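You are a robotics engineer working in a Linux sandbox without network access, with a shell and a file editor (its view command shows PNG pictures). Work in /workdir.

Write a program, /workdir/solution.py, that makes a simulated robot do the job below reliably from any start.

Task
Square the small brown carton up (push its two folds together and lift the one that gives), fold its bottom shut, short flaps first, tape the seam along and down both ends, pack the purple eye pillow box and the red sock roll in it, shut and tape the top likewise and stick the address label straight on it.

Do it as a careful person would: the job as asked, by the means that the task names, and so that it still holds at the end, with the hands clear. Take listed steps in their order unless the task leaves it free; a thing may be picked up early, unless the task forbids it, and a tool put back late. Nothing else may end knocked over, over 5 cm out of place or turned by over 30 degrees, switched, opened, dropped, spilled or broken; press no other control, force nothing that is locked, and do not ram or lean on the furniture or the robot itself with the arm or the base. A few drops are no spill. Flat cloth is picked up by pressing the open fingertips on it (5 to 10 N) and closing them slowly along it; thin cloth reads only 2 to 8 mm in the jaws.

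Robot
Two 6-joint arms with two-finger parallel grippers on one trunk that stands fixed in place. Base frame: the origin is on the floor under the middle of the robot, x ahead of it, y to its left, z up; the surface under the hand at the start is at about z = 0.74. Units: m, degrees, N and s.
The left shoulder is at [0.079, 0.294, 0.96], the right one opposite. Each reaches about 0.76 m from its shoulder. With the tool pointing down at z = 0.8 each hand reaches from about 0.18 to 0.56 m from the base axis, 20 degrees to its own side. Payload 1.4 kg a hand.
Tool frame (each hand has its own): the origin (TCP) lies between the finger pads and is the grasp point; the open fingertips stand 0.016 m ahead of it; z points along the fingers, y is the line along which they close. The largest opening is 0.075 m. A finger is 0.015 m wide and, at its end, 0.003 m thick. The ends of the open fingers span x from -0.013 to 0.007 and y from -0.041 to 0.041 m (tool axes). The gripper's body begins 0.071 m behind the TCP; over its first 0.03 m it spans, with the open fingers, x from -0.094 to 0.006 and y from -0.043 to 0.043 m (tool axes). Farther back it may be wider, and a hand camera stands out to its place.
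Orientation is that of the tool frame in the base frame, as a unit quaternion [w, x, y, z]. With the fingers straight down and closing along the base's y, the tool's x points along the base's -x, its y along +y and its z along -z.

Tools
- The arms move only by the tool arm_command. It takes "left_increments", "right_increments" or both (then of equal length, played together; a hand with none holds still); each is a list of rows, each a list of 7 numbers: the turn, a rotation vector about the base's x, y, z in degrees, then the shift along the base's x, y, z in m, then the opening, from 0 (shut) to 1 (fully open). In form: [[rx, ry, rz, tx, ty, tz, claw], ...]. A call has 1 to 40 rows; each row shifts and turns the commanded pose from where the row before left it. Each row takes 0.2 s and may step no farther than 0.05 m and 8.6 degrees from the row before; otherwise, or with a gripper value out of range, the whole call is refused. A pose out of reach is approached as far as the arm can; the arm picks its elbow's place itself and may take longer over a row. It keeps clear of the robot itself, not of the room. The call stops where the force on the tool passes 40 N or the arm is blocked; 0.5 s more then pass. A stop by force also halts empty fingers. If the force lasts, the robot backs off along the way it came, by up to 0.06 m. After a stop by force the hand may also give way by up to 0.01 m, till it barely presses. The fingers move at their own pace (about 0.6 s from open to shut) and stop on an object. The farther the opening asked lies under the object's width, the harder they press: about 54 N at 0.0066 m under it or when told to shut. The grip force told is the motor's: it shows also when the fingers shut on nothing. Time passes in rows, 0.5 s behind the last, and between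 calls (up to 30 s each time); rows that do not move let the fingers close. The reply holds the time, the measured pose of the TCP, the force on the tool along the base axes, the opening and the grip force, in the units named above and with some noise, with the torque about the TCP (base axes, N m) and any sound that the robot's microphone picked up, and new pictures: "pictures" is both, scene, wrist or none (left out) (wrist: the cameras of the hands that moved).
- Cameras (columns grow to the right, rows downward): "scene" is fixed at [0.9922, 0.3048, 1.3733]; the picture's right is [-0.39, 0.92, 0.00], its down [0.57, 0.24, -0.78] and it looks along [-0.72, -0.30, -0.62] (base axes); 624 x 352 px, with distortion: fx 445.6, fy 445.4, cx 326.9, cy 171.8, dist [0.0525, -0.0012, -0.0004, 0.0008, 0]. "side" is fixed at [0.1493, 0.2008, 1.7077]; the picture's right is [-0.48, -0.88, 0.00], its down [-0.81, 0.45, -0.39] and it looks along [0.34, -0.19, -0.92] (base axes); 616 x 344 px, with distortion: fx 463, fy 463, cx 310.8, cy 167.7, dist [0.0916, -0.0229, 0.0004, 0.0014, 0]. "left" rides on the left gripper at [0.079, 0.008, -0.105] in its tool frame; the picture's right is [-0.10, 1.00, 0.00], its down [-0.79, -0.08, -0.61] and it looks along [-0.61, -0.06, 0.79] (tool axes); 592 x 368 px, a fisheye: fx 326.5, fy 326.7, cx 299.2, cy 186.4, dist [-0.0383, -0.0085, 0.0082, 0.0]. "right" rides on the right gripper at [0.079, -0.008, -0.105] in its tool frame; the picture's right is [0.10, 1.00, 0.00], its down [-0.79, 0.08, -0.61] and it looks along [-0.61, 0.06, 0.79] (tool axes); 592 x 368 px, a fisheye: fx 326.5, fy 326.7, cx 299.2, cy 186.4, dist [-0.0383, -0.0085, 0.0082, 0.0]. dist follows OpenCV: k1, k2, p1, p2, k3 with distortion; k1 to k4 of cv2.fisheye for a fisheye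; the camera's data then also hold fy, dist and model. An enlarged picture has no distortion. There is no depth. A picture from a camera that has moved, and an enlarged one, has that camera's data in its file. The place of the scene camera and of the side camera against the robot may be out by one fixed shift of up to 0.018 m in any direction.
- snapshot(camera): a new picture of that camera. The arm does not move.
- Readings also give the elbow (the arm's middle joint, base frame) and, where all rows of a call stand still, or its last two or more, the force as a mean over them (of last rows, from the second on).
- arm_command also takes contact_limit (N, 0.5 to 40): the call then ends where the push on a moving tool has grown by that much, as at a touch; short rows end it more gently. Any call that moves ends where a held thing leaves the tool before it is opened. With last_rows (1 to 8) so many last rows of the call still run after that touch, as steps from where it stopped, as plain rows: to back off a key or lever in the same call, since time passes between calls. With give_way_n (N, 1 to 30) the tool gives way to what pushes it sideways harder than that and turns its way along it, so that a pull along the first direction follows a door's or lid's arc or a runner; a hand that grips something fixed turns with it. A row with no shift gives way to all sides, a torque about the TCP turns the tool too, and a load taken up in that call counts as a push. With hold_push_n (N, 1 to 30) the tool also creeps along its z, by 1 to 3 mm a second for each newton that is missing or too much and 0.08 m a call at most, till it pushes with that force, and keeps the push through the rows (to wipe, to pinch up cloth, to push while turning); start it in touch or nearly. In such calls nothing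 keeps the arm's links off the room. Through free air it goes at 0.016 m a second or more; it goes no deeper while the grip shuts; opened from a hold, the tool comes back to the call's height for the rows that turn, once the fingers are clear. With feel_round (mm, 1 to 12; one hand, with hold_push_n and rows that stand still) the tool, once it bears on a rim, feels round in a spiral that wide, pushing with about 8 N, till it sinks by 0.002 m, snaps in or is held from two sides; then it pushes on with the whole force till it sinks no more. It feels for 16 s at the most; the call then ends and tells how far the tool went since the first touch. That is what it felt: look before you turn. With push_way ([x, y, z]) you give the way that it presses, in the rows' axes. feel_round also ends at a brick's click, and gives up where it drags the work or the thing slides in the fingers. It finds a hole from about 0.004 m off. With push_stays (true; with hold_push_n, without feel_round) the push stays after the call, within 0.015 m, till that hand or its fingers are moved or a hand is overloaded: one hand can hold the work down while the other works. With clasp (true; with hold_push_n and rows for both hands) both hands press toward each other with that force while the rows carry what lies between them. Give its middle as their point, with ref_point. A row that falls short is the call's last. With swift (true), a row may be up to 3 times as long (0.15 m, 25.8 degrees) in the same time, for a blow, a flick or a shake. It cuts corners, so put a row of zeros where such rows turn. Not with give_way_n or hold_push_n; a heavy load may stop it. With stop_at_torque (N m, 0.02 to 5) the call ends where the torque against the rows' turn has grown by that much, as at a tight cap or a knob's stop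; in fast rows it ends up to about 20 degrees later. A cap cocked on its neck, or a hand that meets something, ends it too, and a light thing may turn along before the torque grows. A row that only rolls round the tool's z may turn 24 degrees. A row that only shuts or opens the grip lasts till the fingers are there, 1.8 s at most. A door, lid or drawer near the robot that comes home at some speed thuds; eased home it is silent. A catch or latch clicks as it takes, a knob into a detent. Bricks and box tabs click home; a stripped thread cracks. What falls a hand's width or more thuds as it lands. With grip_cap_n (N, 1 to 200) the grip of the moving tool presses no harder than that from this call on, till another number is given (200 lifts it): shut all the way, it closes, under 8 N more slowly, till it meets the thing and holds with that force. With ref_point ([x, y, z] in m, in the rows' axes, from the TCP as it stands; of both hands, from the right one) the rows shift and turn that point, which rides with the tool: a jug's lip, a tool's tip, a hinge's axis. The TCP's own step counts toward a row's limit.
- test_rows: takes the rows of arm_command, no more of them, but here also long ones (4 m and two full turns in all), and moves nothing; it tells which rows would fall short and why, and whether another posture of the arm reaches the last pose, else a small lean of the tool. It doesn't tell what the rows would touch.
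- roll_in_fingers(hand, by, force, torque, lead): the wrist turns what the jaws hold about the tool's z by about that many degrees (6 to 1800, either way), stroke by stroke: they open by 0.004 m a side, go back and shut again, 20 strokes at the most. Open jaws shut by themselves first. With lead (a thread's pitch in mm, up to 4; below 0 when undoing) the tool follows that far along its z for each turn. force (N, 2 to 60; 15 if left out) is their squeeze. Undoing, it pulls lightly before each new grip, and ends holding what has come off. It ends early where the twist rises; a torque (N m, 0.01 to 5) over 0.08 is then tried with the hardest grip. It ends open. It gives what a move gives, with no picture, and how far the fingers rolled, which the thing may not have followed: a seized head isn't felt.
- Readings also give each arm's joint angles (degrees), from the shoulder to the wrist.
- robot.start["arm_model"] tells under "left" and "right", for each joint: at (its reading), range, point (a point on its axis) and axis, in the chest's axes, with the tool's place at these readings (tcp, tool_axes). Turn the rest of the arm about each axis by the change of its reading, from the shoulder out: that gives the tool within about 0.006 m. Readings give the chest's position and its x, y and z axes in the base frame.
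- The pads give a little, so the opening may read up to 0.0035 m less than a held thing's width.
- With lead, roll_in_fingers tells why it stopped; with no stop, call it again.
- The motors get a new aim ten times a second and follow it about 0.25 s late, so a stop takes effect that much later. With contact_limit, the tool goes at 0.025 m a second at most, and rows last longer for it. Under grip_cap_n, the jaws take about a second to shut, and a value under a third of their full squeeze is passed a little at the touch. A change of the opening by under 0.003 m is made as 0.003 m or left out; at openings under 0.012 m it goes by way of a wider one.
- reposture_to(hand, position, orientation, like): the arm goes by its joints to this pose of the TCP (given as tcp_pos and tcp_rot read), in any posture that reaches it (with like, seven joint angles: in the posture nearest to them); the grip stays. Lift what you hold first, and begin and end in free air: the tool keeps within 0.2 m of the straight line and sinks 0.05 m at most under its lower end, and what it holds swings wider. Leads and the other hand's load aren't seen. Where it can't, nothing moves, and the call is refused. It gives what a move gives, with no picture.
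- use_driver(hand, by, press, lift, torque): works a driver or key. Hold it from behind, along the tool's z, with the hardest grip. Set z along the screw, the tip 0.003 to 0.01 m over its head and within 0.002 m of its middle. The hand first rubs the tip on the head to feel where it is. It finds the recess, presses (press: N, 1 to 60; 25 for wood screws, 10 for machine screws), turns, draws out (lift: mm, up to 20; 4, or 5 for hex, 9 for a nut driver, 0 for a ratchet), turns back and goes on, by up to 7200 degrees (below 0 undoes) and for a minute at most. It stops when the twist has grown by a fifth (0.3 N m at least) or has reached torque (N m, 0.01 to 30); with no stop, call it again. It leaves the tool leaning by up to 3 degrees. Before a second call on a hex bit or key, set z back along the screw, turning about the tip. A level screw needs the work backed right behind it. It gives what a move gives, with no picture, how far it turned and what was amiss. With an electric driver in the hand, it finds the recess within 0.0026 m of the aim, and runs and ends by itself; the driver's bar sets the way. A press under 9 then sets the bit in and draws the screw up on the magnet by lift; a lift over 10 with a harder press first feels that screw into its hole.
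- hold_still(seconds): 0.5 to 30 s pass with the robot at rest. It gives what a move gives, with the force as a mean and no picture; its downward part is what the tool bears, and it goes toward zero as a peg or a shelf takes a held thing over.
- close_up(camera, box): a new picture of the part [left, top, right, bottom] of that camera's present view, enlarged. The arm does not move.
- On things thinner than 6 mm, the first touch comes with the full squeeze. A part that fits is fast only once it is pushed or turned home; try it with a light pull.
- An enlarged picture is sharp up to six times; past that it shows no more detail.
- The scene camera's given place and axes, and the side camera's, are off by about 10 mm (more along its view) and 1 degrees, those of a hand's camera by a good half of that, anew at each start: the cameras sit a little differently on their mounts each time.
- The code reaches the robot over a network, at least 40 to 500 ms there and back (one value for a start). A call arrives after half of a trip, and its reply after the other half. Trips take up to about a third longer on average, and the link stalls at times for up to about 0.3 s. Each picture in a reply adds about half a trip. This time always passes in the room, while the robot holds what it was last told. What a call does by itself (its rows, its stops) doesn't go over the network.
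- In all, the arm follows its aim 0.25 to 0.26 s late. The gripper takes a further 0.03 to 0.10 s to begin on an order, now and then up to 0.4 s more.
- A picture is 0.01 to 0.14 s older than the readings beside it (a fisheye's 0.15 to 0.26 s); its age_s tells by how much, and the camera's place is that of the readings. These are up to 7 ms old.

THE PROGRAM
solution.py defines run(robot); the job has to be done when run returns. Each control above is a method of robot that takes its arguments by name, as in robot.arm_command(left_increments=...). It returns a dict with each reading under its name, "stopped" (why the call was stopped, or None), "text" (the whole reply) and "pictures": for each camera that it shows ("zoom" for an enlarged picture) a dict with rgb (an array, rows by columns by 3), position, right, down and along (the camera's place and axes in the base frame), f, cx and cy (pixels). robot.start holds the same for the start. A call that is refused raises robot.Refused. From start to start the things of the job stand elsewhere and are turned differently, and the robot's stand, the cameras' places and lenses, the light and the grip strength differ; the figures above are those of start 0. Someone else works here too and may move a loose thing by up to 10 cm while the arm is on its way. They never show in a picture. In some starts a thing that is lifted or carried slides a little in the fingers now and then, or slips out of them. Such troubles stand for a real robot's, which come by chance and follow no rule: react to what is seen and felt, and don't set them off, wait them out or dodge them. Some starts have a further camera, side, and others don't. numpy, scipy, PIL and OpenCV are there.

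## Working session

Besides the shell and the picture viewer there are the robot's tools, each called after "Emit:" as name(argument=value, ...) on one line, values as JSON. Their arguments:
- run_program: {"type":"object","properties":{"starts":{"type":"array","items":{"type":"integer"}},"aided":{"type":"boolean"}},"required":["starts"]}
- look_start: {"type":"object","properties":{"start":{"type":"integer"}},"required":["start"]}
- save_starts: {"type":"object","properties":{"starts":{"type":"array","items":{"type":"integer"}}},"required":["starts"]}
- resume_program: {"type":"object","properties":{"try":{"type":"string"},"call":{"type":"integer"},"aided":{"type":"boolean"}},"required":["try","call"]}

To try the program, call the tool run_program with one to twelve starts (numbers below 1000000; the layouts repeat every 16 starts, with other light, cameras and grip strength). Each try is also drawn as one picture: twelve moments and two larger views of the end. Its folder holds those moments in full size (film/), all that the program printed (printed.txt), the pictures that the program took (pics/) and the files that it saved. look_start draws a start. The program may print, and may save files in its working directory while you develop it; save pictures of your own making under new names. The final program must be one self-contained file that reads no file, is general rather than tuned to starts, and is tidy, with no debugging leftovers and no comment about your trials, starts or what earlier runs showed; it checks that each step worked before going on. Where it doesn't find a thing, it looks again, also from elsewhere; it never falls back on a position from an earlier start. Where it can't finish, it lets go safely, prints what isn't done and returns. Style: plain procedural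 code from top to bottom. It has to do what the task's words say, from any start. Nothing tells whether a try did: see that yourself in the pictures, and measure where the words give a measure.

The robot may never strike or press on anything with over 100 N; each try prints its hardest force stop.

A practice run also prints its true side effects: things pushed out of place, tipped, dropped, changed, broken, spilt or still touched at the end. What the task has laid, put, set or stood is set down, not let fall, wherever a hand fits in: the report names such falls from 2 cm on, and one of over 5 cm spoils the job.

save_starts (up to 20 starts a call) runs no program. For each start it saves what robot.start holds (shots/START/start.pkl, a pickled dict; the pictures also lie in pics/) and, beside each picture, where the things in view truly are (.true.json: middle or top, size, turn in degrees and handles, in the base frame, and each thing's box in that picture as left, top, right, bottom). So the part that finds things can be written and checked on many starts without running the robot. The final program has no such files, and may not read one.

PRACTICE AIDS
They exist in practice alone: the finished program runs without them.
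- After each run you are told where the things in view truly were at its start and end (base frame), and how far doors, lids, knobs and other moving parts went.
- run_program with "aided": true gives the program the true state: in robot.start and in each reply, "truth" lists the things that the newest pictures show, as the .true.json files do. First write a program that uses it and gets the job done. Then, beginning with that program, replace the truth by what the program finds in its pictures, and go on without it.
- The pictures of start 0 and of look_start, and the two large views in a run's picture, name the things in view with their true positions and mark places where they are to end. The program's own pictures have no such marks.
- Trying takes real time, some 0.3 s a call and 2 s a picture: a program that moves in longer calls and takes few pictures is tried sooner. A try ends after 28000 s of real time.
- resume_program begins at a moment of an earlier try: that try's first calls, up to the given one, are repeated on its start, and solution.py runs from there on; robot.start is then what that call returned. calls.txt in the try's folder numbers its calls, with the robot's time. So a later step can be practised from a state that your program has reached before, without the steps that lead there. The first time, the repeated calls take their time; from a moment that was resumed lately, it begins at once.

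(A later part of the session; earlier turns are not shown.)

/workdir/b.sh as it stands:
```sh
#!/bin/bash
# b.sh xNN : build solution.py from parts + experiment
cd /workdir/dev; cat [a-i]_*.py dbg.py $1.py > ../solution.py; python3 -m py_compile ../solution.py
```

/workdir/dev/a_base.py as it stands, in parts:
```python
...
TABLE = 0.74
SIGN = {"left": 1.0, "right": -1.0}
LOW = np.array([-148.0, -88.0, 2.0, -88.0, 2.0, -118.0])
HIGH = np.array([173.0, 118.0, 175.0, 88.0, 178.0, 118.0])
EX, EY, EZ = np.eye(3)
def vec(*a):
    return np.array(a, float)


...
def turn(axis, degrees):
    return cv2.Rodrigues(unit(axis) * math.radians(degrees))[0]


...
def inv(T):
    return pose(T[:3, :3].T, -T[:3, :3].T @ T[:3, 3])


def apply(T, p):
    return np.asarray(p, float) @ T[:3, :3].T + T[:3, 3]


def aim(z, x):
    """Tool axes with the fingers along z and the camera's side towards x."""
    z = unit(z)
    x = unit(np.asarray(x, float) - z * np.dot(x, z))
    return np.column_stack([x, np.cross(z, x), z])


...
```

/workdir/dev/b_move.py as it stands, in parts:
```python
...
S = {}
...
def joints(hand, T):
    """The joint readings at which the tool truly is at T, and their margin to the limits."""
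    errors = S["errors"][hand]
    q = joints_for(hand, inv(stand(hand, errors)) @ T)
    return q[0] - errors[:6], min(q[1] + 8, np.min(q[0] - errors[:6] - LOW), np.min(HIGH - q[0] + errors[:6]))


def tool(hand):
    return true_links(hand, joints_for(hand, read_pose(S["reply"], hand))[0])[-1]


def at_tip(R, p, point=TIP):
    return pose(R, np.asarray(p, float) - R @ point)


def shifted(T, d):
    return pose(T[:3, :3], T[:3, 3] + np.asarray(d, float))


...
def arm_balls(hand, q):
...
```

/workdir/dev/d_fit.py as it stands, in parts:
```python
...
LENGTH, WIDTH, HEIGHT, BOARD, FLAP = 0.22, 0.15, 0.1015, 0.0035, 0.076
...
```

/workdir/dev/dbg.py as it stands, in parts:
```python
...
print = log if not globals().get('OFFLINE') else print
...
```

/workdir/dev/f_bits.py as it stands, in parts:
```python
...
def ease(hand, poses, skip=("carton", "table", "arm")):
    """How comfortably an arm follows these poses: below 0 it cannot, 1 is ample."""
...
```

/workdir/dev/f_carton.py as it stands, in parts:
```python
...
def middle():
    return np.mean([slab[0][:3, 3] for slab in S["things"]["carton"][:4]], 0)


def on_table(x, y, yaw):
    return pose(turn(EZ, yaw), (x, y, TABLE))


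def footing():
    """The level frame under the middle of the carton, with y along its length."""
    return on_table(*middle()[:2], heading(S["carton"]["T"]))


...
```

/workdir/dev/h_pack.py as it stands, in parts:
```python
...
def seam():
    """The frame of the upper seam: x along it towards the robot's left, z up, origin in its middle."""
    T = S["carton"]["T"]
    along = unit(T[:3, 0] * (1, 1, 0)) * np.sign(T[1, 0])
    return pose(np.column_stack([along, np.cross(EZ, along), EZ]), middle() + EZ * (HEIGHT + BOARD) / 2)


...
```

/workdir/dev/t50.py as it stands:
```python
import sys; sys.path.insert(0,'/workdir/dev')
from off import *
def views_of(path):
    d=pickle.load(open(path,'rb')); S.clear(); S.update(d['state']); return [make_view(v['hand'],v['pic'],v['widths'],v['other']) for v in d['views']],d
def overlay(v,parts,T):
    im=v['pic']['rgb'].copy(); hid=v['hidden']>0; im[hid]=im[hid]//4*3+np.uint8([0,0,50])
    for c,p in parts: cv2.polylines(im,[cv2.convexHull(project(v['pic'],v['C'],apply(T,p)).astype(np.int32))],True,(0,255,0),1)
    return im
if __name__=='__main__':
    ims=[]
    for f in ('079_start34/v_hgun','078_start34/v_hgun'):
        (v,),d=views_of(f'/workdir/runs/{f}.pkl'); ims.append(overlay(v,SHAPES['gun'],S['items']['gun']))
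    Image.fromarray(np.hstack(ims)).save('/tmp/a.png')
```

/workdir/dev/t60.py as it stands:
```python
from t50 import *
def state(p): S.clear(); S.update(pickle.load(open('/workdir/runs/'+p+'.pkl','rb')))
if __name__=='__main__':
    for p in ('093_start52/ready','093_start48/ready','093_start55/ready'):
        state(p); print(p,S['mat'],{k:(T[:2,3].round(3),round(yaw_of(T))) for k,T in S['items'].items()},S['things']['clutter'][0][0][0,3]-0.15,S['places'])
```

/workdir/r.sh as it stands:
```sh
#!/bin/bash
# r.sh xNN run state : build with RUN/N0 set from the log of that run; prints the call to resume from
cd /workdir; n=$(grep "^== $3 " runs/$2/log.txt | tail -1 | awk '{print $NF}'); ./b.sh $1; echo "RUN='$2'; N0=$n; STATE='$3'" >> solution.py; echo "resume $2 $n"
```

```bash
cd /workdir; for s in 91 93 81 87; do echo "## $s"; grep -E "slide|RETRY|see t|^== " runs/110_start$s/log.txt | cut -c1-130 | tail -14; done; echo; grep -n -B8 -A3 "other arm" runs/110_start90/log.txt runs/110_start95/log.txt | cut -c1-220
```

```text
## 91
RETRY t 504 call 312 there is no free place for the sock ['tape_end', 'clear_bench', 'free_spot']
== trouble2 312
12 see t 524 mid [ 0.387 -0.126  0.867] hd 45.8 sk 88.3 sh 0.62 [54 90 48 90] | off [-1  3  1] 1.4 sk 87 [53 90 44 90]
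  slide left 0.11
  slide right 0.69
13 see t 586 mid [ 0.436 -0.134  0.867] hd 48.2 sk 86.8 sh 0.70 [54 90 48 90] | off [0 2 1] 0.3 sk 88 [52 90 44 90]
14 see t 726 mid [ 0.427 -0.139  0.867] hd 47.9 sk 90.0 sh 0.56 [90 90 90 90] | off [-6  0  1] 0.8 sk 87 [90 90 90 90]
== tape1 t 731 real 321 call 456
  slide left -1.27
RETRY t 731 call 456 the hands cannot slide the carton ['turn_over', 'bring', 'slide']
== trouble3 456
  slide left -1.27
RETRY t 743 call 459 the hands cannot slide the carton ['turn_over', 'bring', 'slide']
== trouble4 459
## 93
== trouble2 297
11 see t 553 mid [ 0.374 -0.144  0.867] hd 40.4 sk 88.0 sh 0.64 [54 90 42 90] | off [-3  2  0] 0.9 sk 87 [53 90 41 90]
  slide left 0.22
  slide right 0.69
12 see t 615 mid [ 0.435 -0.132  0.867] hd 47.8 sk 87.4 sh 0.78 [54 90 42 90] | off [-1  0  0] 0.3 sk 88 [51 90 41 90]
13 see t 768 mid [ 0.43  -0.141  0.867] hd 48.1 sk 90.0 sh 0.57 [90 90 90 90] | off [-2 -4  1] 0.5 sk 88 [90 90 90 90]
RETRY t 773 call 451 the tape does not lie along the seam and down both ends ['tape_end']
== trouble3 451
14 see t 791 mid [ 0.426 -0.136  0.867] hd 48.2 sk 85.2 sh 0.66 [81 90 87 90] | off [-5  0  0] 0.4 sk 88 [90 90 90 90]
15 see t 938 mid [ 0.43  -0.141  0.867] hd 48.5 sk 90.0 sh 0.61 [90 90 90 90] | off [-2 -4  1] 0.3 sk 88 [90 90 90 90]
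== tape1 t 944 real 241 call 551
  slide left -1.46
RETRY t 944 call 551 the hands cannot slide the carton ['turn_over', 'bring', 'slide']
== trouble4 551
## 81
12 see t 567 mid [ 0.441 -0.137  0.867] hd 49.2 sk 88.0 sh 0.74 [51 90  3 87] | off [-1  1  1] 0.9 sk 88 [51 89  1 88]
13 see t 619 mid [ 0.49  -0.092  0.867] hd 59.9 sk 85.2 sh 0.63 [51 90 33 90] | off [-7  0  1] 0.5 sk 87 [53 89 34 88]
14 see t 623 mid [ 0.492 -0.09   0.867] hd 60.4 sk 84.7 sh 0.64 [51 90 33 90] | off [-5  2  1] 0.8 sk 87 [53 89 34 88]
== shut1 t 623 real 122 call 374
15 see t 626 mid [ 0.495 -0.092  0.867] hd 59.8 sk 86.1 sh 0.76 [54 90 33 90] | off [-2  0  1] 0.5 sk 87 [53 89 34 88]
  slide left 0.06
  slide right -2.41
RETRY t 626 call 378 the hands cannot slide the carton ['tape_end', 'bring', 'slide']
== trouble3 378
16 see t 642 mid [ 0.492 -0.093  0.867] hd 59.9 sk 86.1 sh 0.73 [54 90 33 90] | off [-5 -1  1] 0.5 sk 87 [53 89 34 88]
  slide left 0.04
  slide right -2.27
RETRY t 642 call 387 the hands cannot slide the carton ['tape_end', 'bring', 'slide']
== trouble4 387
## 87
== trouble2 338
13 see t 616 mid [ 0.432 -0.116  0.867] hd 60.2 sk 92.1 sh 0.66 [54 87 15 54] | off [-1  1  1] 0.3 sk 91 [53 91 16 90]
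  slide left -0.22
  slide right 0.47
14 see t 653 mid [ 0.464 -0.129  0.867] hd 44.8 sk 86.4 sh 0.50 [54 87 15 54] | off [3 2 1] 1.7 sk 87 [50 91 16 90]
15 see t 660 mid [ 0.461 -0.132  0.867] hd 41.7 sk 86.7 sh 0.59 [54 87 15 54] | off [0 0 1] 1.5 sk 87 [50 91 16 90]
16 see t 715 mid [ 0.414 -0.12   0.867] hd 61.0 sk 90.6 sh 0.44 [48 90 15 90] | off [-3  5  1] 2.6 sk 92 [53 91 16 90]
17 see t 722 mid [ 0.409 -0.125  0.867] hd 64.0 sk 87.4 sh 0.62 [48 90 15 90] | off [-8  1  1] 0.4 sk 92 [53 91 16 90]
RETRY t 722 call 418 the long flaps do not stay over the short ones ['shut_end']
== trouble3 418
18 see t 739 mid [ 0.416 -0.125  0.867] hd 63.4 sk 92.4 sh 0.63 [54 90 15 54] | off [-1  0  1] 0.4 sk 92 [53 91 16 90]
  slide left -1.37
RETRY t 739 call 426 the hands cannot slide the carton ['shut_end', 'bring', 'slide']
== trouble4 426

runs/110_start90/log.txt-35-7 see t 346 mid [ 0.408 -0.115  0.867] hd 43.6 sk 89.9 sh 0.63 [ 0 66  0 87] | off [1 4 0] 3.4 sk 87 [ 0 73  0 88]
runs/110_start90/log.txt-36-  rated 0.92
runs/110_start90/log.txt-37-RETRY t 377 call 237 a long flap jams ['shut_end', 'fold_long', 'turn_flap']
runs/110_start90/log.txt-38-== trouble1 237
runs/110_start90/log.txt-39-8 see t 407 mid [ 0.457 -0.073  0.867] hd 56.7 sk 95.0 sh 0.60 [-3 42  0 84] | off [-4  1  0] 0.9 sk 90 [ 2 72  1 88]
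runs/110_start90/log.txt-40-9 see t 414 mid [ 0.465 -0.074  0.867] hd 57.8 sk 88.4 sh 0.72 [ 0 69  3 87] | off [ 4 -1  0] 0.2 sk 90 [ 2 72  1 88]
runs/110_start90/log.txt-41-  slide left 0.2
runs/110_start90/log.txt-42-  slide right 0.47
runs/110_start90/log.txt:43:  ! 261 422.1 left hand out of reach, approached as far as the arm can: row 30 (row 30: the arm would meet the other arm; short by 0.003 m and 4.0 degrees)
runs/110_start90/log.txt:44:  ! 262 422.9 left hand out of reach, approached as far as the arm can: row 1 (row 1: the arm would meet the other arm; short by 0.002 m and 4.0 degrees)
runs/110_start90/log.txt:45:  ! 263 423.6 left hand out of reach, approached as far as the arm can: row 1 (row 1: the arm would meet the other arm; short by 0.003 m and 4.0 degrees)
runs/110_start90/log.txt:46:  ! 264 424.4 left hand out of reach, approached as far as the arm can: row 1 (row 1: the arm would meet the other arm; short by 0.004 m and 5.0 degrees)
runs/110_start90/log.txt:47:  ! 265 425.1 left hand out of reach, approached as far as the arm can: row 1 (row 1: the arm would meet the other arm; short by 0.004 m and 5.0 degrees)
runs/110_start90/log.txt:48:  ! 266 425.9 left hand out of reach, approached as far as the arm can: row 1 (row 1: the arm would meet the other arm; short by 0.029 m and 5.0 degrees)
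runs/110_start90/log.txt-49-RETRY t 426 call 266 a move was out of reach ['shut_end', 'bring', 'slide', 'travel', 'move']
runs/110_start90/log.txt-50-== trouble2 266
runs/110_start90/log.txt-51-10 see t 449 mid [ 0.461 -0.069  0.867] hd 61.2 sk 89.7 sh 0.53 [87 66  6 87] | off [0 4 0] 3.7 sk 90 [ 2 72  1 88]
--
runs/110_start90/log.txt-53-  slide right 0.04
runs/110_start90/log.txt-54-11 see t 484 mid [ 0.405 -0.152  0.867] hd 23.9 sk 93.5 sh 0.41 [87 66  6 87] | off [8 1 0] 5.4 sk 90 [ 0 72  1 88]
runs/110_start90/log.txt-55-12 see t 489 mid [ 0.399 -0.157  0.867] hd 31.1 sk 89.1 sh 0.69 [87 66  6 87] | off [ 2 -4  0] 1.8 sk 90 [ 0 72  1 88]
runs/110_start90/log.txt-56-  slide left 0.15
runs/110_start90/log.txt-57-  slide right 0.69
runs/110_start90/log.txt-58-13 see t 516 mid [ 0.415 -0.121  0.867] hd 32.6 sk 93.9 sh 0.43 [87 66  6 87] | off [2 4 0] 2.3 sk 89 [ 0 72  1 88]
runs/110_start90/log.txt-59-14 see t 522 mid [ 0.414 -0.127  0.867] hd 36.8 sk 88.2 sh 0.71 [87 66  6 87] | off [ 0 -2  0] 1.9 sk 89 [ 0 72  1 88]
runs/110_start90/log.txt-60-  rated 0.4
runs/110_start90/log.txt:61:  ! 359 556.8 left hand out of reach, approached as far as the arm can: row 1 (row 1: the arm would meet the other arm; short by 0.005 m and 1.0 degrees)
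runs/110_start90/log.txt:62:  ! 360 557.5 stopped in row 1 (left hand): the arm was blocked (arm near the other arm); the commanded pose is now the measured one
runs/110_start90/log.txt:63:RETRY t 558 call 360 a move was stopped in row 1 (left hand): the arm was blocked (arm near the other arm); the commanded pose is no ['shut_end', 'fold_long', 'turn_flap', 'move']
runs/110_start90/log.txt-64-== trouble3 360
runs/110_start90/log.txt-65-15 see t 588 mid [ 0.433 -0.094  0.867] hd 60.3 sk 93.7 sh 0.69 [ 3 63  3 87] | off [-3  1  0] 3.5 sk 90 [ 9 73  1 88]
runs/110_start90/log.txt-66-  slide left 0.19
runs/110_start90/log.txt-67-  slide right 0.54
runs/110_start90/log.txt:68:  ! 382 593.4 left hand out of reach, approached as far as the arm can: row 18 (row 18: the arm would meet the other arm; short by 0.018 m and 3.0 degrees)
runs/110_start90/log.txt:69:  ! 383 594.2 left hand out of reach, approached as far as the arm can: row 1 (row 1: the arm would meet the other arm; short by 0.017 m and 3.0 degrees)
runs/110_start90/log.txt:70:  ! 384 595.0 left hand out of reach, approached as far as the arm can: row 1 (row 1: the arm would meet the other arm; short by 0.034 m and 7.0 degrees)
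runs/110_start90/log.txt-71-  ! 400 615.9 left hand out of reach, approached as far as the arm can: row 14 (row 14: joint 4 at its end (1 is at the shoulder); short by 0.009 m and 5.0 degrees)
runs/110_start90/log.txt-72-  ! 401 616.7 left hand out of reach, approached as far as the arm can: row 1 (row 1: joint 4 at its end (1 is at the shoulder); short by 0.006 m and 3.0 degrees)
runs/110_start90/log.txt-73-  ! 402 617.4 left hand out of reach, approached as far as the arm can: row 1 (row 1: joint 4 at its end (1 is at the shoulder); short by 0.009 m and 4.0 degrees)
--
runs/110_start95/log.txt-30-  rated 1.07
runs/110_start95/log.txt-31-8 see t 385 mid [ 0.355 -0.131  0.867] hd 45.2 sk 92.3 sh 0.50 [66 90  9 90] | off [11  0  1] 0.2 sk 88 [53 90  2 88]
runs/110_start95/log.txt-32-9 see t 388 mid [ 0.343 -0.131  0.867] hd 45.6 sk 88.0 sh 0.78 [54 90  3 90] | off [-1 -1  1] 0.2 sk 88 [53 90  2 88]
runs/110_start95/log.txt-33-RETRY t 388 call 245 the long flaps do not stay over the short ones ['shut_end']
runs/110_start95/log.txt-34-== trouble1 245
runs/110_start95/log.txt-35-10 see t 404 mid [ 0.342 -0.131  0.867] hd 45.4 sk 88.2 sh 0.76 [51 87  3 87] | off [-3 -1  1] 0.2 sk 88 [53 90  2 88]
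runs/110_start95/log.txt-36-  slide left 0.08
runs/110_start95/log.txt-37-  slide right 0.69
runs/110_start95/log.txt:38:  ! 255 410.1 left hand out of reach, approached as far as the arm can: row 21 (row 21: the arm would meet the other arm; short by 0.007 m and 5.0 degrees)
runs/110_start95/log.txt:39:  ! 256 410.9 left hand out of reach, approached as far as the arm can: row 1 (row 1: the arm would meet the other arm; short by 0.01 m and 7.0 degrees)
runs/110_start95/log.txt:40:  ! 257 411.7 left hand out of reach, approached as far as the arm can: row 1 (row 1: the arm would meet the other arm; short by 0.011 m and 7.0 degrees)
runs/110_start95/log.txt:41:  ! 258 412.5 left hand out of reach, approached as far as the arm can: row 1 (row 1: the arm would meet the other arm; short by 0.01 m and 7.0 degrees)
runs/110_start95/log.txt:42:  ! 259 413.3 left hand out of reach, approached as far as the arm can: row 1 (row 1: the arm would meet the other arm; short by 0.011 m and 7.0 degrees)
runs/110_start95/log.txt-43-RETRY t 413 call 259 a move was out of reach ['shut_end', 'bring', 'slide', 'travel', 'move']
runs/110_start95/log.txt-44-== trouble2 259
runs/110_start95/log.txt-45-11 see t 438 mid [ 0.342 -0.132  0.867] hd 45.1 sk 88.1 sh 0.67 [51 87  0 87] | off [-3 -2  1] 0.4 sk 88 [53 90  2 88]
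runs/110_start95/log.txt-46-  slide left 0.08
runs/110_start95/log.txt-47-  slide right 0.69
runs/110_start95/log.txt:48:  ! 275 444.2 left hand out of reach, approached as far as the arm can: row 21 (row 21: the arm would meet the other arm; short by 0.01 m and 7.0 degrees)
runs/110_start95/log.txt:49:  ! 276 445.0 left hand out of reach, approached as far as the arm can: row 1 (row 1: the arm would meet the other arm; short by 0.01 m and 7.0 degrees)
runs/110_start95/log.txt:50:  ! 277 445.8 left hand out of reach, approached as far as the arm can: row 1 (row 1: the arm would meet the other arm; short by 0.01 m and 7.0 degrees)
runs/110_start95/log.txt:51:  ! 278 446.6 left hand out of reach, approached as far as the arm can: row 1 (row 1: the arm would meet the other arm; short by 0.011 m and 7.0 degrees)
runs/110_start95/log.txt-52-RETRY t 447 call 278 a move was out of reach ['shut_end', 'bring', 'slide', 'travel', 'move']
runs/110_start95/log.txt-53-== trouble3 278
runs/110_start95/log.txt-54-12 see t 470 mid [ 0.341 -0.132  0.867] hd 45.1 sk 88.1 sh 0.67 [51 87  0 87] | off [-4 -1  1] 0.4 sk 88 [53 90  2 88]
runs/110_start95/log.txt-55-  slide left 0.08
runs/110_start95/log.txt-56-  slide right 0.69
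runs/110_start95/log.txt:57:  ! 293 477.0 left hand out of reach, approached as far as the arm can: row 25 (row 25: the arm would meet the other arm; short by 0.01 m and 7.0 degrees)
runs/110_start95/log.txt:58:  ! 294 477.8 left hand out of reach, approached as far as the arm can: row 1 (row 1: the arm would meet the other arm; short by 0.01 m and 7.0 degrees)
runs/110_start95/log.txt:59:  ! 295 478.6 left hand out of reach, approached as far as the arm can: row 1 (row 1: the arm would meet the other arm; short by 0.01 m and 7.0 degrees)
runs/110_start95/log.txt:60:  ! 296 479.4 left hand out of reach, approached as far as the arm can: row 1 (row 1: the arm would meet the other arm; short by 0.011 m and 7.0 degrees)
runs/110_start95/log.txt-61-RETRY t 479 call 296 a move was out of reach ['shut_end', 'bring', 'slide', 'travel', 'move']
runs/110_start95/log.txt-62-== trouble4 296
runs/110_start95/log.txt-63-CRASH KeyError('stop') [('attempt', 'tell_trouble(trouble)  # dev'), ('tell_trouble', "if globals().get('STOP') and S['nt']>=STOP: raise KeyError('stop')")]
```

```bash
cd /workdir; ./b.sh x50; cd dev; cat > t73.py <<'E'
from t60 import *
for p in ('110_start95/trouble2','110_start95/trouble3','110_start90/trouble2','110_start90/trouble3'):
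    state(p); B={h:arm_balls(h,joints(h,tool(h))[0]) for h in SIGN}
    a,b=B['left'],B['right']; D=np.linalg.norm(a[:,None,:3]-b[None,:,:3],axis=2)-a[:,None,3]-b[None,:,3]
    print(p,len(a),[np.round(S['reply'][h+'_joint angles']).tolist() for h in SIGN],S['claw'])
    for k in np.argsort(D.ravel())[:4]:
        i,j=np.unravel_index(k,D.shape); print('   ',i,j,D[i,j].round(3),a[i].round(3),b[j].round(3))
state('110_start91/tape1')
A=footing()
for hand,s in SIGN.items():
  for name,P in (('A',A),('B',on_table(*S['places']['rolling']))):
    out=[]
    for lean,forward,roll in itertools.product((0.25,0.45,0.7,1.0,1.4,2.0),(-0.6,-0.3,0,0.3,0.6),range(-60,61,20)):
        z=vec(forward,-s*lean,-1); S['claw'][hand]=0
        K=at_tip(turn(z,roll)@aim(z,-s*EY),(0,s*(LENGTH/2+BOARD),middle()[2]-TABLE+HEIGHT/2-0.03),vec(0.005,0,0.015))
        q,m=joints(hand,P@K); out.append((round(ease(hand,[P@K,P@shifted(K,0.018*s*EY)],('carton','table','arm')),2),lean,forward,roll,q.round().tolist()))
    print(hand,name); [print('  ',o) for l in (0.45,0.7,1.0,1.4,2.0) for o in sorted([o for o in out if o[1]==l],reverse=True)[:1]]
print(LOW,HIGH)
E
python3 t73.py; sed -n 1,101p a_base.py | grep -n -A22 "^def links"
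```

```text
110_start95/trouble2 33 [[73.0, 18.0, 0.0, 84.0, 79.0, 112.0, -41.0], [32.0, -24.0, 0.0, 107.0, 76.0, 89.0, 4.0]] {'left': 0.0, 'right': 1.0}
    24 19 0.026 [ 0.16  -0.085  1.137  0.038] [ 0.188 -0.166  1.127  0.022]
    24 20 0.029 [ 0.16  -0.085  1.137  0.038] [ 0.219 -0.152  1.139  0.022]
    24 17 0.04 [ 0.16  -0.085  1.137  0.038] [ 0.197 -0.163  1.099  0.016]
    24 18 0.041 [ 0.16  -0.085  1.137  0.038] [ 0.221 -0.151  1.108  0.016]
110_start95/trouble3 33 [[72.0, 18.0, 0.0, 84.0, 79.0, 112.0, -40.0], [32.0, -24.0, 0.0, 107.0, 76.0, 89.0, 3.0]] {'left': 0.0, 'right': 1.0}
    24 20 0.027 [ 0.165 -0.084  1.14   0.038] [ 0.218 -0.153  1.138  0.022]
    24 19 0.027 [ 0.165 -0.084  1.14   0.038] [ 0.187 -0.167  1.127  0.022]
    24 18 0.04 [ 0.165 -0.084  1.14   0.038] [ 0.22  -0.153  1.107  0.016]
    24 21 0.041 [ 0.165 -0.084  1.14   0.038] [ 0.249 -0.138  1.15   0.022]
110_start90/trouble2 33 [[55.0, 22.0, 0.0, 76.0, 76.0, 112.0, -66.0], [20.0, -3.0, 0.0, 90.0, 70.0, 79.0, 25.0]] {'left': 0.0, 'right': 1.0}
    24 19 0.018 [ 0.298 -0.052  1.153  0.038] [ 0.311 -0.129  1.15   0.022]
    24 17 0.024 [ 0.298 -0.052  1.153  0.038] [ 0.319 -0.121  1.122  0.016]
    24 20 0.033 [ 0.298 -0.052  1.153  0.038] [ 0.345 -0.132  1.159  0.022]
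    24 18 0.035 [ 0.298 -0.052  1.153  0.038] [ 0.346 -0.123  1.129  0.016]
110_start90/trouble3 33 [[30.0, 52.0, 0.0, 39.0, 70.0, 72.0, 75.0], [19.0, 14.0, 0.0, 95.0, 64.0, 94.0, 42.0]] {'left': 0.0, 'right': 0.0}
    2 19 0.076 [ 0.394 -0.055  1.078  0.018] [ 0.375 -0.154  1.021  0.022]
    2 24 0.08 [ 0.394 -0.055  1.078  0.018] [ 0.431 -0.181  1.114  0.038]
    2 1 0.083 [ 0.394 -0.055  1.078  0.018] [ 0.389 -0.194  1.108  0.042]
    2 20 0.087 [ 0.394 -0.055  1.078  0.018] [ 0.408 -0.169  1.025  0.022]
left A
   (np.float64(0.65), 0.45, 0.6, -60, [71.0, 36.0, 89.0, 49.0, 127.0, -101.0])
   (np.float64(0.81), 0.7, -0.6, -60, [50.0, 13.0, 120.0, 10.0, 69.0, -98.0])
   (np.float64(1.02), 1.0, -0.6, -60, [52.0, 10.0, 130.0, -8.0, 75.0, -93.0])
   (np.float64(1.03), 1.4, -0.6, -60, [55.0, 11.0, 138.0, -26.0, 83.0, -89.0])
   (np.float64(1.03), 2.0, -0.6, -60, [59.0, 15.0, 144.0, -44.0, 91.0, -87.0])
left B
   (np.float64(1.06), 0.45, 0.6, 60, [22.0, 12.0, 117.0, 16.0, 83.0, 47.0])
   (np.float64(1.06), 0.7, 0.3, 60, [15.0, 22.0, 106.0, 28.0, 63.0, 44.0])
   (np.float64(1.05), 1.0, 0.6, 60, [14.0, 16.0, 121.0, 4.0, 59.0, 42.0])
   (np.float64(1.04), 1.4, 0.6, 60, [11.0, 20.0, 121.0, -1.0, 47.0, 40.0])
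   (np.float64(1.03), 2.0, 0.6, 60, [8.0, 26.0, 120.0, -6.0, 36.0, 39.0])
right A
   (np.float64(0.92), 0.45, 0.6, 60, [-8.0, 44.0, 76.0, 62.0, 53.0, 86.0])
   (np.float64(-1.11), 0.7, 0.6, 60, [-9.0, 56.0, 58.0, 80.0, 49.0, 78.0])
   (np.float64(-2.45), 1.0, 0.6, 60, [-9.0, 75.0, 26.0, 106.0, 47.0, 69.0])
   (-3.79, 1.4, 0.6, 60, [-9.0, 86.0, 13.0, 122.0, 46.0, 60.0])
   (-5.22, 2.0, 0.6, 60, [-9.0, 89.0, 13.0, 131.0, 46.0, 51.0])
right B
   (np.float64(1.05), 0.45, 0.6, -40, [10.0, 8.0, 124.0, 14.0, 74.0, 58.0])
   (np.float64(1.05), 0.7, 0.6, -40, [6.0, 11.0, 125.0, 10.0, 62.0, 54.0])
   (np.float64(1.05), 1.0, 0.6, -20, [1.0, 16.0, 127.0, 5.0, 49.0, 70.0])
   (np.float64(1.04), 1.4, 0.6, -20, [-2.0, 23.0, 124.0, 4.0, 39.0, 66.0])
   (np.float64(1.03), 2.0, 0.6, 0, [-4.0, 29.0, 124.0, 2.0, 28.0, 82.0])
[-148.  -88.    2.  -88.    2. -118.] [173. 118. 175.  88. 178. 118.]
58:def links(hand, q):
59-    """Frames of the six links and of the tool, for joint angles in degrees."""
60-    s = SIGN[hand]
61-    T = pose(turn(EZ, -s * q[0]), (0.06, 0.3 * s, 0.96))
62-    out = [T]
63-    for shift, axis, angle in (((0.02, 0, 0), EY, q[1]), ((0, 0, 0.264), EY, q[2] - 90),
64-                               ((0.245, 0, 0.06), EY, q[3]), ((0.074, 0, 0), EZ, s * (q[4] - 90)),
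65-                               ((0, 0, 0), EX, -s * q[5])):
66-        T = T @ pose(turn(axis, angle), shift)
67-        out.append(T)
68-    out.append(T @ pose(aim(EX, -EZ), (0.1663, 0, -0.044)))
69-    return out
70-
71-
72-def joints_for(hand, T):
73-    """Joint angles for a tool pose, and the margin (degrees) to the nearest limit."""
74-    s = SIGN[hand]
75-    w = apply(T, (-0.044, 0, -0.1663)) - (0.06, 0.3 * s, 0.96)
76-    yaw = math.atan2(w[1], w[0])
77-    R = turn(EZ, -math.degrees(yaw)) @ T[:3, :3]
78-    side = math.asin(np.clip(R[1, 2], -1, 1))
79-    pitch = math.atan2(-R[2, 2], R[0, 2])
80-    x = (turn(EY, math.degrees(pitch)) @ turn(EZ, math.degrees(side))).T @ R[:, 0]
```

```bash
cd /workdir; head -42 runs/110_start85/log.txt | cut -c1-230; sed -n 80,90p runs/110_start85/calls.txt | cut -c1-200; echo; grep -n -B12 -A6 "! 723" runs/110_start88/log.txt | cut -c1-260; sed -n 716,725p runs/110_start88/calls.txt | cut -c1-200
```

```text
place [ 0.477  0.011 -7.645] gauge [0.002 0.006] 1.1 mat [ 0.548 -0.004]
bench 0.4 [ 0.48 -0.05 20.  ] False
== ready t 91 real 125 call 42
  spot gun 0.64 (array([ 0.46 , -0.495]), 48)
gun [ 0.632 -0.42 ] 9 0.71/0.93 off [-4  0  0] -0.5 tilt 0
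   shift 1 gun [-7. -2.] 0.91/0.71 [4. 0. 0.]
   shift 2 gun [-17.  -1.] 0.87/0.50 [4. 0. 0.]
gun [ 0.641 -0.42 ] 8 0.72/1.00 off [ 5 -1  0] -0.9 tilt 0
   shift 3 gun [-10.  -3.] 0.90/0.68 [-5.  1.  0.]
   shift 4 gun [-21.  -1.] 0.87/0.46 [-5.  1.  0.]
gun [ 0.639 -0.419] 9 0.73/0.94 off [4 0 0] -0.1 tilt 0
   shift 5 gun [-14.  -2.] 0.92/0.67 [-4. -0.  0.]
gun [ 0.634 -0.418] 9 0.71/0.93 off [-1  2  0] -0.1 tilt 0
   shift 6 gun [-9. -4.] 0.91/0.68 [ 1. -2.  0.]
   shift 7 gun [-8. -2.] 0.89/0.58 [ 1. -2.  0.]
took gun 1.03 0.0217 [0. 0. 0.]
  ! 87 138.3 stopped in row 1 (right hand): the force on the tool passed its limit at 40 N (the readings are from after the stop); the commanded pose is now the measured one
RETRY t 138 call 87 a move was stopped in row 1 (right hand): the force on the tool passed its limit at 40 N (the readings are from ['clear_bench', 'carry', 'put', 'move']
== trouble1 87
  spot sock 0.69 (array([ 0.435, -0.42 ]), -18)
sock [ 0.443 -0.239] -18 0.53/1.00 off [-5  3  0] -1.1 tilt 0
   shift 8 sock [2. 2.] 0.57/1.00 [ 5. -2.  0.]
   shift 9 sock [ 2. -2.] 0.61/1.00 [ 5. -2.  0.]
   shift 10 sock [1. 0.] 0.66/0.97 [ 5. -0.  1.]
took sock 1.02 0.0517 [0.8 0.  0. ]
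  spot box 0.68 (array([0.385, 0.32 ]), 89)
box [0.424 0.289] 91 0.79/0.99 off [ 0 -3  0] -0.4 tilt 0
   shift 11 box [92. 34.] 0.92/0.57 [88. 35.  0.]
box [0.386 0.38 ] -86 0.79/1.00 off [-4 -3  0] 1.6 tilt 0
box [0.388 0.381] -87 0.78/1.00 off [-5  0  0] 0.9 tilt 0
   shift 12 box [ 3. -0.] 0.85/0.96 [ 5. -0.  0.]
   shift 13 box [4. 0.] 0.83/0.92 [ 5. -0.  0.]
   shift 14 box [ 5. -1.] 0.81/0.73 [ 7.  0. -2.]
took box 0.94 0.0515 [ 4.5 -0.   0. ]
== clear t 218 real 74 call 141
1 see t 224 mid [0.477 0.016 0.746] hd -6.9 sk 2.0 sh 0.76 [0 0 0 0] | off [0 6 0] 0.8 sk 2 [0 0 0 0]
  slide left 0.72
  slide right 0.69
2 see t 248 mid [ 0.477 -0.047  0.746] hd 16.8 sk 2.0 sh 0.80 [0 0 0 0] | off [-1  3  0] 0.6 sk 2 [0 0 0 0]
104 sk 105 lift 0 lf [141 744] L [ 90 165] R [-6 -3] [[0, -1], [-2, 2]]
3 see t 298 mid [ 0.468 -0.011  0.804] hd 16.3 sk 54.3 sh 0.67 [0 0 0 0] | off [ 1 -6 -1] 0.3 sk 55 [0 0 0 0]
138.0 sk 135 lift 0 lf [152 743] L [ 86 164] R [-10  -6] [[-1, -2], [-3, 7]]
80 130.8 s arm_command
81 132.6 s arm_command
82 133.3 s arm_command
83 134.1 s arm_command
84 134.9 s arm_command
85 136.4 s arm_command
86 137.4 s arm_command
87 138.3 s arm_command
88 139.4 s arm_command
89 141.0 s arm_command
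90 142.0 s arm_command

103-24 see t 1062 mid [0.42  0.011 0.792] hd 40.5 sk 90.0 sh 0.60 [0 0 0 0] | off [-2  1  0] 1.4 sk 88 [ 6  1  1 -1]
104-sock [ 0.341 -0.347] 15 0.48/1.00 off [0 4 0] -2.3 tilt 0
105-   shift 18 sock [1. 0.] 0.54/1.00 [-0.  4.  0.]
106-   shift 19 sock [-1.  2.] 0.56/1.00 [-0.  4.  0.]
107-   shift 20 sock [ 1. -2.] 0.59/0.96 [-0.  1.  1.]
108-took sock 0.25 0.0521 [ 0.8 -0.   0. ]
109-   shift 21 sock [ 1. -2.] 0.58/0.98 [ 1.  1. -1.]
110-  slid sock [0. 0. 0.] 0.0521
111-  inside sock 2481
112-== sock t 1107 real 56 call 707
113-25 see t 1113 mid [0.419 0.011 0.792] hd 40.0 sk 90.0 sh 0.52 [ 3 -3  0 -3] | off [-3  2  0] 1.9 sk 88 [ 6  1  1 -1]
114-  rated 1.17
115:  ! 723 1131.4 stopped in row 2 (left hand): the force on the tool passed its limit at 44 N (the readings are from after the stop); the commanded pose is now the measured one
116-RETRY t 1131 call 723 a move was stopped in row 2 (left hand): the force on the tool passed its limit at 44 N (the readings are from  ['shut_end', 'fold_short', 'follow', 'move']
117-== trouble4 723
118-CRASH KeyError('stop') [('attempt', 'tell_trouble(trouble)  # dev'), ('tell_trouble', "if globals().get('STOP') and S['nt']>=STOP: raise KeyError('stop')")]
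716 1124.0 s arm_command
717 1125.2 s arm_command
718 1126.2 s arm_command
719 1127.2 s arm_command
720 1128.1 s arm_command
721 1129.3 s arm_command
722 1130.3 s arm_command
723 1131.4 s arm_command
```

```bash
cd /workdir; cat dev/x55.py; cat dev/x56.py; cd dev; cat > t74.py <<'E'
from t60 import *
state('110_start85/trouble1'); r=S['reply']; print(r['text'][:900]); print(tool('right')[:3,3],S['items']['gun'][:3,3],S['held']['right'], S['things'].keys(), S['mat'])
print([(k,v[0][0][:3,3].round(3),v[0][1]) for k,v in S['things'].items()])
state('110_start88/trouble4'); r=S['reply']; print(r['text'][:1200]); F=seam()
for h in SIGN:
    M=inv(F)@tool(h); w=r[h+'_grip_width']/2; print(h,(apply(M,[(0,-w,0.016),(0,w,0.016)])*1000).round(),M[:3,2].round(2),M[:3,0].round(2))
print(S['items']['sock'][:3,3],S['items']['box'][:3,3])
E
python3 t74.py; ls ../runs/110_start85/film ../runs/110_start88/film
```

```text
RUN=None
@guarded
def run(robot):
    load_state(robot,RUN+'/'+STATE); F=seam()
    print({k:v for k,v in robot.start.items() if 'right' in k})
    zoom('a','scene',apply(F,(0.12,0,0.0)),0.07); shot('r','right'); shot('l','left')
    try: zoom('b','side',apply(F,(0.12,0,0.0)),0.08)
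    except Exception as e: print(e)
    print(truth('tape gun'))
RUN=None; TRACE=1
def trace_short(st,ways):
    F=seam(); A=F[:3,:3]; T0=S['carton']['T']; c=true_carton(); E=gauge()@c['T']; Fn=E@inv(T0)@F
    def fingers(h):
        w=S['reply'][h+'_grip_width']/2+0.0015; P=apply(inv(Fn)@tool(h),[(0,-w,0.014),(0,w,0.014)]); P=P[np.argsort(np.abs(P[:,0]))]
        return f"{h[0]} {(P[0]*1000).round().astype(int)}{(P[1]*1000).round().astype(int)} e{((tip(h)-apply(S['goal'][h],TIP))@A*1000).round().astype(int)}"
    print(np.round(st),'C',((Fn-F)[:3,3]@A*1000).round().astype(int),round(heading(E)),round(c['skew']),c['flaps'][4*upper_end():][:4].round().astype(int),*[fingers(h) for h in ways])
@guarded
def run(robot):
    global follow, fold_long
    load_state(robot,RUN+'/'+STATE); S['n0']=N0; S['astray']|=set(globals().get('ASTRAY',()))
    plain=follow
    def traced(ways,stages,*a,**k):
        if stages[0]==0: print({h:[(tool(h)[:3,i]@seam()[:3,:3]).round(1).tolist() for i in (2,1)] for h in ways},S['spring'])
        for st in stages:
            plain(ways,[st],*a,**k); trace_short(st,ways)
            if any(abs(st-p)<4.5 for p in globals().get('PICS',())): S['k']=S.get('k',0)+1; zoom('f%d'%S['k'],'scene',apply(seam(),(0,0,0.02)),0.19)
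    follow=traced; fold_long=lambda: (stage('short',lambda:0),1/0)
    shut_end()
time: 138.3
left_tcp_pos: [0.4902, 0.3417, 0.9902]
left_tcp_rot: [0.08, -0.48, 0.868, -0.1]
left_wrist_force: [0.8, 0.2, 0.0]
left_mean force: [-1.93, -0.93, -0.99]
left_moment: [0.01, 0.03, -0.02]
left_grip_width: 0.075
left_finger_force: 0.0
left_joint angles: [-13.0, 32.3, 0.0, 61.9, 73.8, 81.5, 45.9]
left_elbow: [0.217, 0.336, 1.1828]
right_tcp_pos: [0.4109, -0.5529, 0.757]
right_tcp_rot: [0.099, -0.379, 0.916, 0.084]
right_wrist_force: [0.1, -0.3, 0.7]
right_mean force: [-1.75, 0.99, 7.18]
right_moment: [-0.15, -0.13, 0.03]
right_grip_width: 0.0597
right_finger_force: 0.0
right_joint angles: [-35.8, 51.9, 0.0, 80.3, 50.1, 75.2, -81.2]
right_elbow: [0.245, -0.4331, 1.123]
right joints allow a turn about the tool's z of: [210.0, -30.0]
chest position: [0.0001, 0.0002, 0.9601]
chest axes: [[1.0, 0.0, 0.0001], [0.0, 1.0, -0.0001], [-0.0001, 0.0001, 1.0]]
stops so far: 1, the hardest at 
[ 0.4201 -0.5528  0.7533] [ 0.634 -0.418  0.769] None dict_keys(['leaflet', 'clutter', 'carton', 'label', 'sock', 'box']) [ 0.548 -0.004]
[('leaflet', array([0.783, 0.046, 0.873]), array([0.012, 0.28 , 0.145])), ('clutter', array([ 0.968, -0.004,  0.74 ]), array([0.15, 0.7 , 0.15])), ('carton', array([0.487, 0.085, 0.742]), array([0.11  , 0.0018, 0.0508])), ('label', array([0.547, 0.357, 0.777]), array([0.059, 0.06 , 0.037])), ('sock', array([ 0.443, -0.241,  0.76 ]), array([0.058, 0.026, 0.02 ])), ('box', array([0.426, 0.289, 0.758]), array([0.0625, 0.026 , 0.018 ]))]
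time: 1131.4
left_tcp_pos: [0.2739, 0.1127, 0.92]
left_tcp_rot: [-0.068, -0.336, 0.935, 0.089]
left_wrist_force: [-0.4, 1.5, 1.3]
left_moment: [0.06, 0.02, -0.06]
left_grip_width: 0.0749
left_finger_force: 0.0
left_joint angles: [32.8, 18.3, 0.0, 99.1, 75.6, 90.1, 72.3]
left_elbow: [0.1459, 0.244, 1.2109]
right_tcp_pos: [0.504, -0.1119, 0.9152]
right_tcp_rot: [0.221, -0.303, 0.927, -0.001]
right_wrist_force: [-1.9, -3.2, -0.7]
right_moment: [-0.01, 0.12, 0.0]
right_grip_width: 0.0746
right_finger_force: 0.0
right_joint angles: [25.1, 33.9, 0.0, 76.5, 44.2, 93.2, -11.7]
right_elbow: [0.211, -0.2291, 1.179]
left joints allow a turn about the tool's z of: [200.0, -40.0]
right joints allow a turn about the tool's z of: [130.0, -110.0]
chest position: [-0.0001, 0.0002, 0.9601]
chest axes: [[1.0, 0.0002, 0.0], [-0.0002, 1.0, 0.0], [0.0, 0.0, 1.0]]
stops so far: 1, the hardest at 44 N
stopped in row 2 (left hand): the force on the tool passed its limit at 44 N (the readings are from after the stop); the commanded pose is now the measured one
left [[129.  49.  44.]
 [203.  49.  57.]] [ 0.17  0.02 -0.98] [0.   1.   0.02]
right [[-197.   15.   55.]
 [-123.   13.   43.]] [-0.16 -0.37 -0.91] [-0.03  0.93 -0.37]
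[ 0.341  -0.3475  0.76  ] [0.3035 0.297  0.758 ]
../runs/110_start85/film:
00_0s.png
01_29s.png
02_74s.png
03_102s.png
04_129s.png
05_161s.png
06_227s.png
07_286s.png
08_333s.png
09_413s.png
10_570s.png
11_641s.png

../runs/110_start88/film:
00_0s.png
01_48s.png
02_100s.png
03_143s.png
04_201s.png
05_289s.png
06_401s.png
07_619s.png
08_691s.png
09_812s.png
10_1001s.png
11_1131s.png
```

```bash
cd /workdir; ./r.sh x56 110_start88 sock; echo "PICS=[36,45,54,63]" >> solution.py
```

```text
resume 110_start88 707
```

Emit:
resume_program(try="110_start88", call=707, aided=true)

```text
start 88: the program ran to its end; ended at 1133 s after 31 calls; force stops 1, the hardest at 43 N; side effects: mail carton left top is still touched; mail carton right top is still touched; picture: runs/114_start88/film.png
truly, at the start (base frame, m): small brown carton middle [0.418, 0.062, 0.742], turned -82.0 degrees; purple eye pillow box middle [0.33, 0.273, 0.758], turned -22.0 degrees; small brown carton inside top [0.374, 0.056, 0.818], turned -82.0 degrees; red sock roll middle [0.334, -0.27, 0.76], turned 105.0 degrees; address label middle [0.482, 0.315, 0.815], turned -78.0 degrees; small brown carton back bottom flap middle [0.351, -0.099, 0.751], turned to 0.0 degrees (shut 90.0, open 0.0); small brown carton back wall middle [0.439, -0.086, 0.751], turned to 178.0 degrees (shut 90.0, open 0.0); small brown carton front bottom flap middle [0.33, 0.05, 0.742], turned to 0.0 degrees (shut 90.0, open 0.0); small brown carton left bottom flap middle [0.329, 0.085, 0.748], turned to 0.0 degrees (shut 90.0, open 0.0); small brown carton back top flap middle [0.527, -0.073, 0.751], turned to 0.0 degrees (shut 90.0, open 0.0); small brown carton left wall middle [0.413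, 0.097, 0.748], turned to 2.0 degrees (shut 90.0, open 0.0); small brown carton front top flap middle [0.506, 0.075, 0.742], turned to 0.0 degrees (shut 90.0, open 0.0); small brown carton left top flap middle [0.497, 0.109, 0.748], turned to 0.0 degrees (shut 90.0, open 0.0); label feeder middle [0.508, 0.321, 0.777], turned -78.0 degrees; red tape gun middle [0.435, -0.424, 0.769], turned 6.0 degrees; carton leaflet middle [0.74, -0.007, 0.873], turned -84.0 degrees
truly, at the end (base frame, m): small brown carton middle [0.475, 0.071, 0.792], turned -47.0 degrees; purple eye pillow box middle [0.415, -0.029, 0.765], turned -137.0 degrees; red sock roll middle [0.465, 0.015, 0.767], turned 45.0 degrees; address label middle [0.482, 0.315, 0.815], turned -78.0 degrees; small brown carton right top flap middle [0.495, -0.064, 0.877], turned to 2.5 degrees (shut 90.0, open 0.0); small brown carton left top flap middle [0.345, 0.099, 0.877], turned to 1.3 degrees (shut 90.0, open 0.0); small brown carton right wall middle [0.496, -0.066, 0.792], turned to 87.5 degrees (shut 90.0, open 0.0); small brown carton left wall middle [0.344, 0.099, 0.792], turned to 87.5 degrees (shut 90.0, open 0.0); small brown carton back top flap middle [0.366, -0.037, 0.881], turned to 1.1 degrees (shut 90.0, open 0.0); small brown carton right bottom flap middle [0.469, -0.038, 0.746], turned to 89.8 degrees (shut 90.0, open 0.0); small brown carton front top flap middle [0.472, 0.068, 0.881], turned to 6.0 degrees (shut 90.0, open 0.0); small brown carton left bottom flap middle [0.371, 0.072, 0.746], turned to 89.9 degrees (shut 90.0, open 0.0); small brown carton back wall middle [0.366, -0.037, 0.792], turned to 92.5 degrees (shut 90.0, open 0.0); small brown carton back bottom flap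 middle [0.394, -0.012, 0.742], turned to 90.2 degrees (shut 90.0, open 0.0); small brown carton front bottom flap middle [0.446, 0.045, 0.742], turned to 90.1 degrees (shut 90.0, open 0.0); carton leaflet middle [0.74, -0.007, 0.873], turned -84.0 degrees
truly, parts that move: small brown carton back bottom flap turns from 90 (shut) to 0 (open) degrees: 0 at the start, -2.2 to 90.3 on the way, 90.2 at the end; small brown carton back wall turns from 90 (shut) to 0 (open) degrees: 178 at the start, 45 to 178 on the way, 92.5 at the end; small brown carton front bottom flap turns from 90 (shut) to 0 (open) degrees: 0 at the start, 0 to 90.3 on the way, 90.1 at the end; small brown carton left bottom flap turns from 90 (shut) to 0 (open) degrees: 0 at the start, 0 to 151.8 on the way, 89.9 at the end; small brown carton back top flap turns from 90 (shut) to 0 (open) degrees: 0 at the start, -3.8 to 3.3 on the way, 1.1 at the end; small brown carton left wall turns from 90 (shut) to 0 (open) degrees: 2 at the start, 2 to 135 on the way, 87.5 at the end; small brown carton front top flap turns from 90 (shut) to 0 (open) degrees: 0 at the start, -0.1 to 19.8 on the way, 6 at the end; small brown carton left top flap turns from 90 (shut) to 0 (open) degrees: 0 at the start, 0 to 7.4 on the way, 1.3 at the end
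```

```bash
cd /workdir; cut -c1-200 runs/114_start88/log.txt; ls runs/114_start88
```

```text
25 see t 1112 mid [0.42  0.011 0.792] hd 41.1 sk 90.0 sh 0.72 [ 6 -3  3 -3] | off [-1  2  0] 0.8 sk 88 [ 6  1  1 -1]
  rated 1.17
{'left': [[-0.0, -0.0, -1.0], [1.0, 0.0, -0.0]], 'right': [[-0.0, -0.3, -0.9], [1.0, -0.0, -0.0]]} 49.46297307600049
0.0 C [1 0 0] 42 88 [6 1 1 2] l [117  43  45][195  42  45] e[2 0 0] r [-123   14   43][-201   15   43] e[-6 -3 -2]
10.0 C [2 0 0] 42 88 [6 2 1 2] l [111  44  45][189  43  47] e[6 1 1] r [-121   14   45][-199   15   48] e[-12  -2   1]
19.0 C [2 0 0] 42 88 [6 2 1 2] l [111  45  45][188  44  49] e[14  1  4] r [-119   13   45][-197   15   48] e[-18  -3   3]
29.0 C [2 0 0] 42 88 [6 2 1 2] l [111  45  46][188  45  50] e[21  2  8] r [-119   13   45][-195   16   50] e[-25  -3   7]
38.0 C [2 0 0] 42 88 [6 2 1 3] l [110  46  45][186  45  51] e[27  2 12] r [-116   13   44][-193   16   50] e[-30  -2  11]
48.0 C [2 0 0] 42 87 [6 2 1 3] l [110  46  42][185  45  50] e[33  3 15] r [-114   12   43][-190   16   51] e[-34  -2  16]
  ! 31 1132.6 stopped in row 2 (left hand): the force on the tool passed its limit at 43 N (the readings are from after the stop); the commanded pose is now the measured one
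TROUBLE a move was stopped in row 2 (left hand): the force on the tool passed its limit at 43 N (the readings are from  [('shut_end', 1927), ('fold_short', 1819), ('traced', 2680), ('follow', 1802), (
calls.txt
film
film.png
log.txt
pics
printed.txt
solution.py
trouble.pkl
v_c25.pkl
z_f1.pkl
z_f1.png
z_f2.pkl
z_f2.png
```

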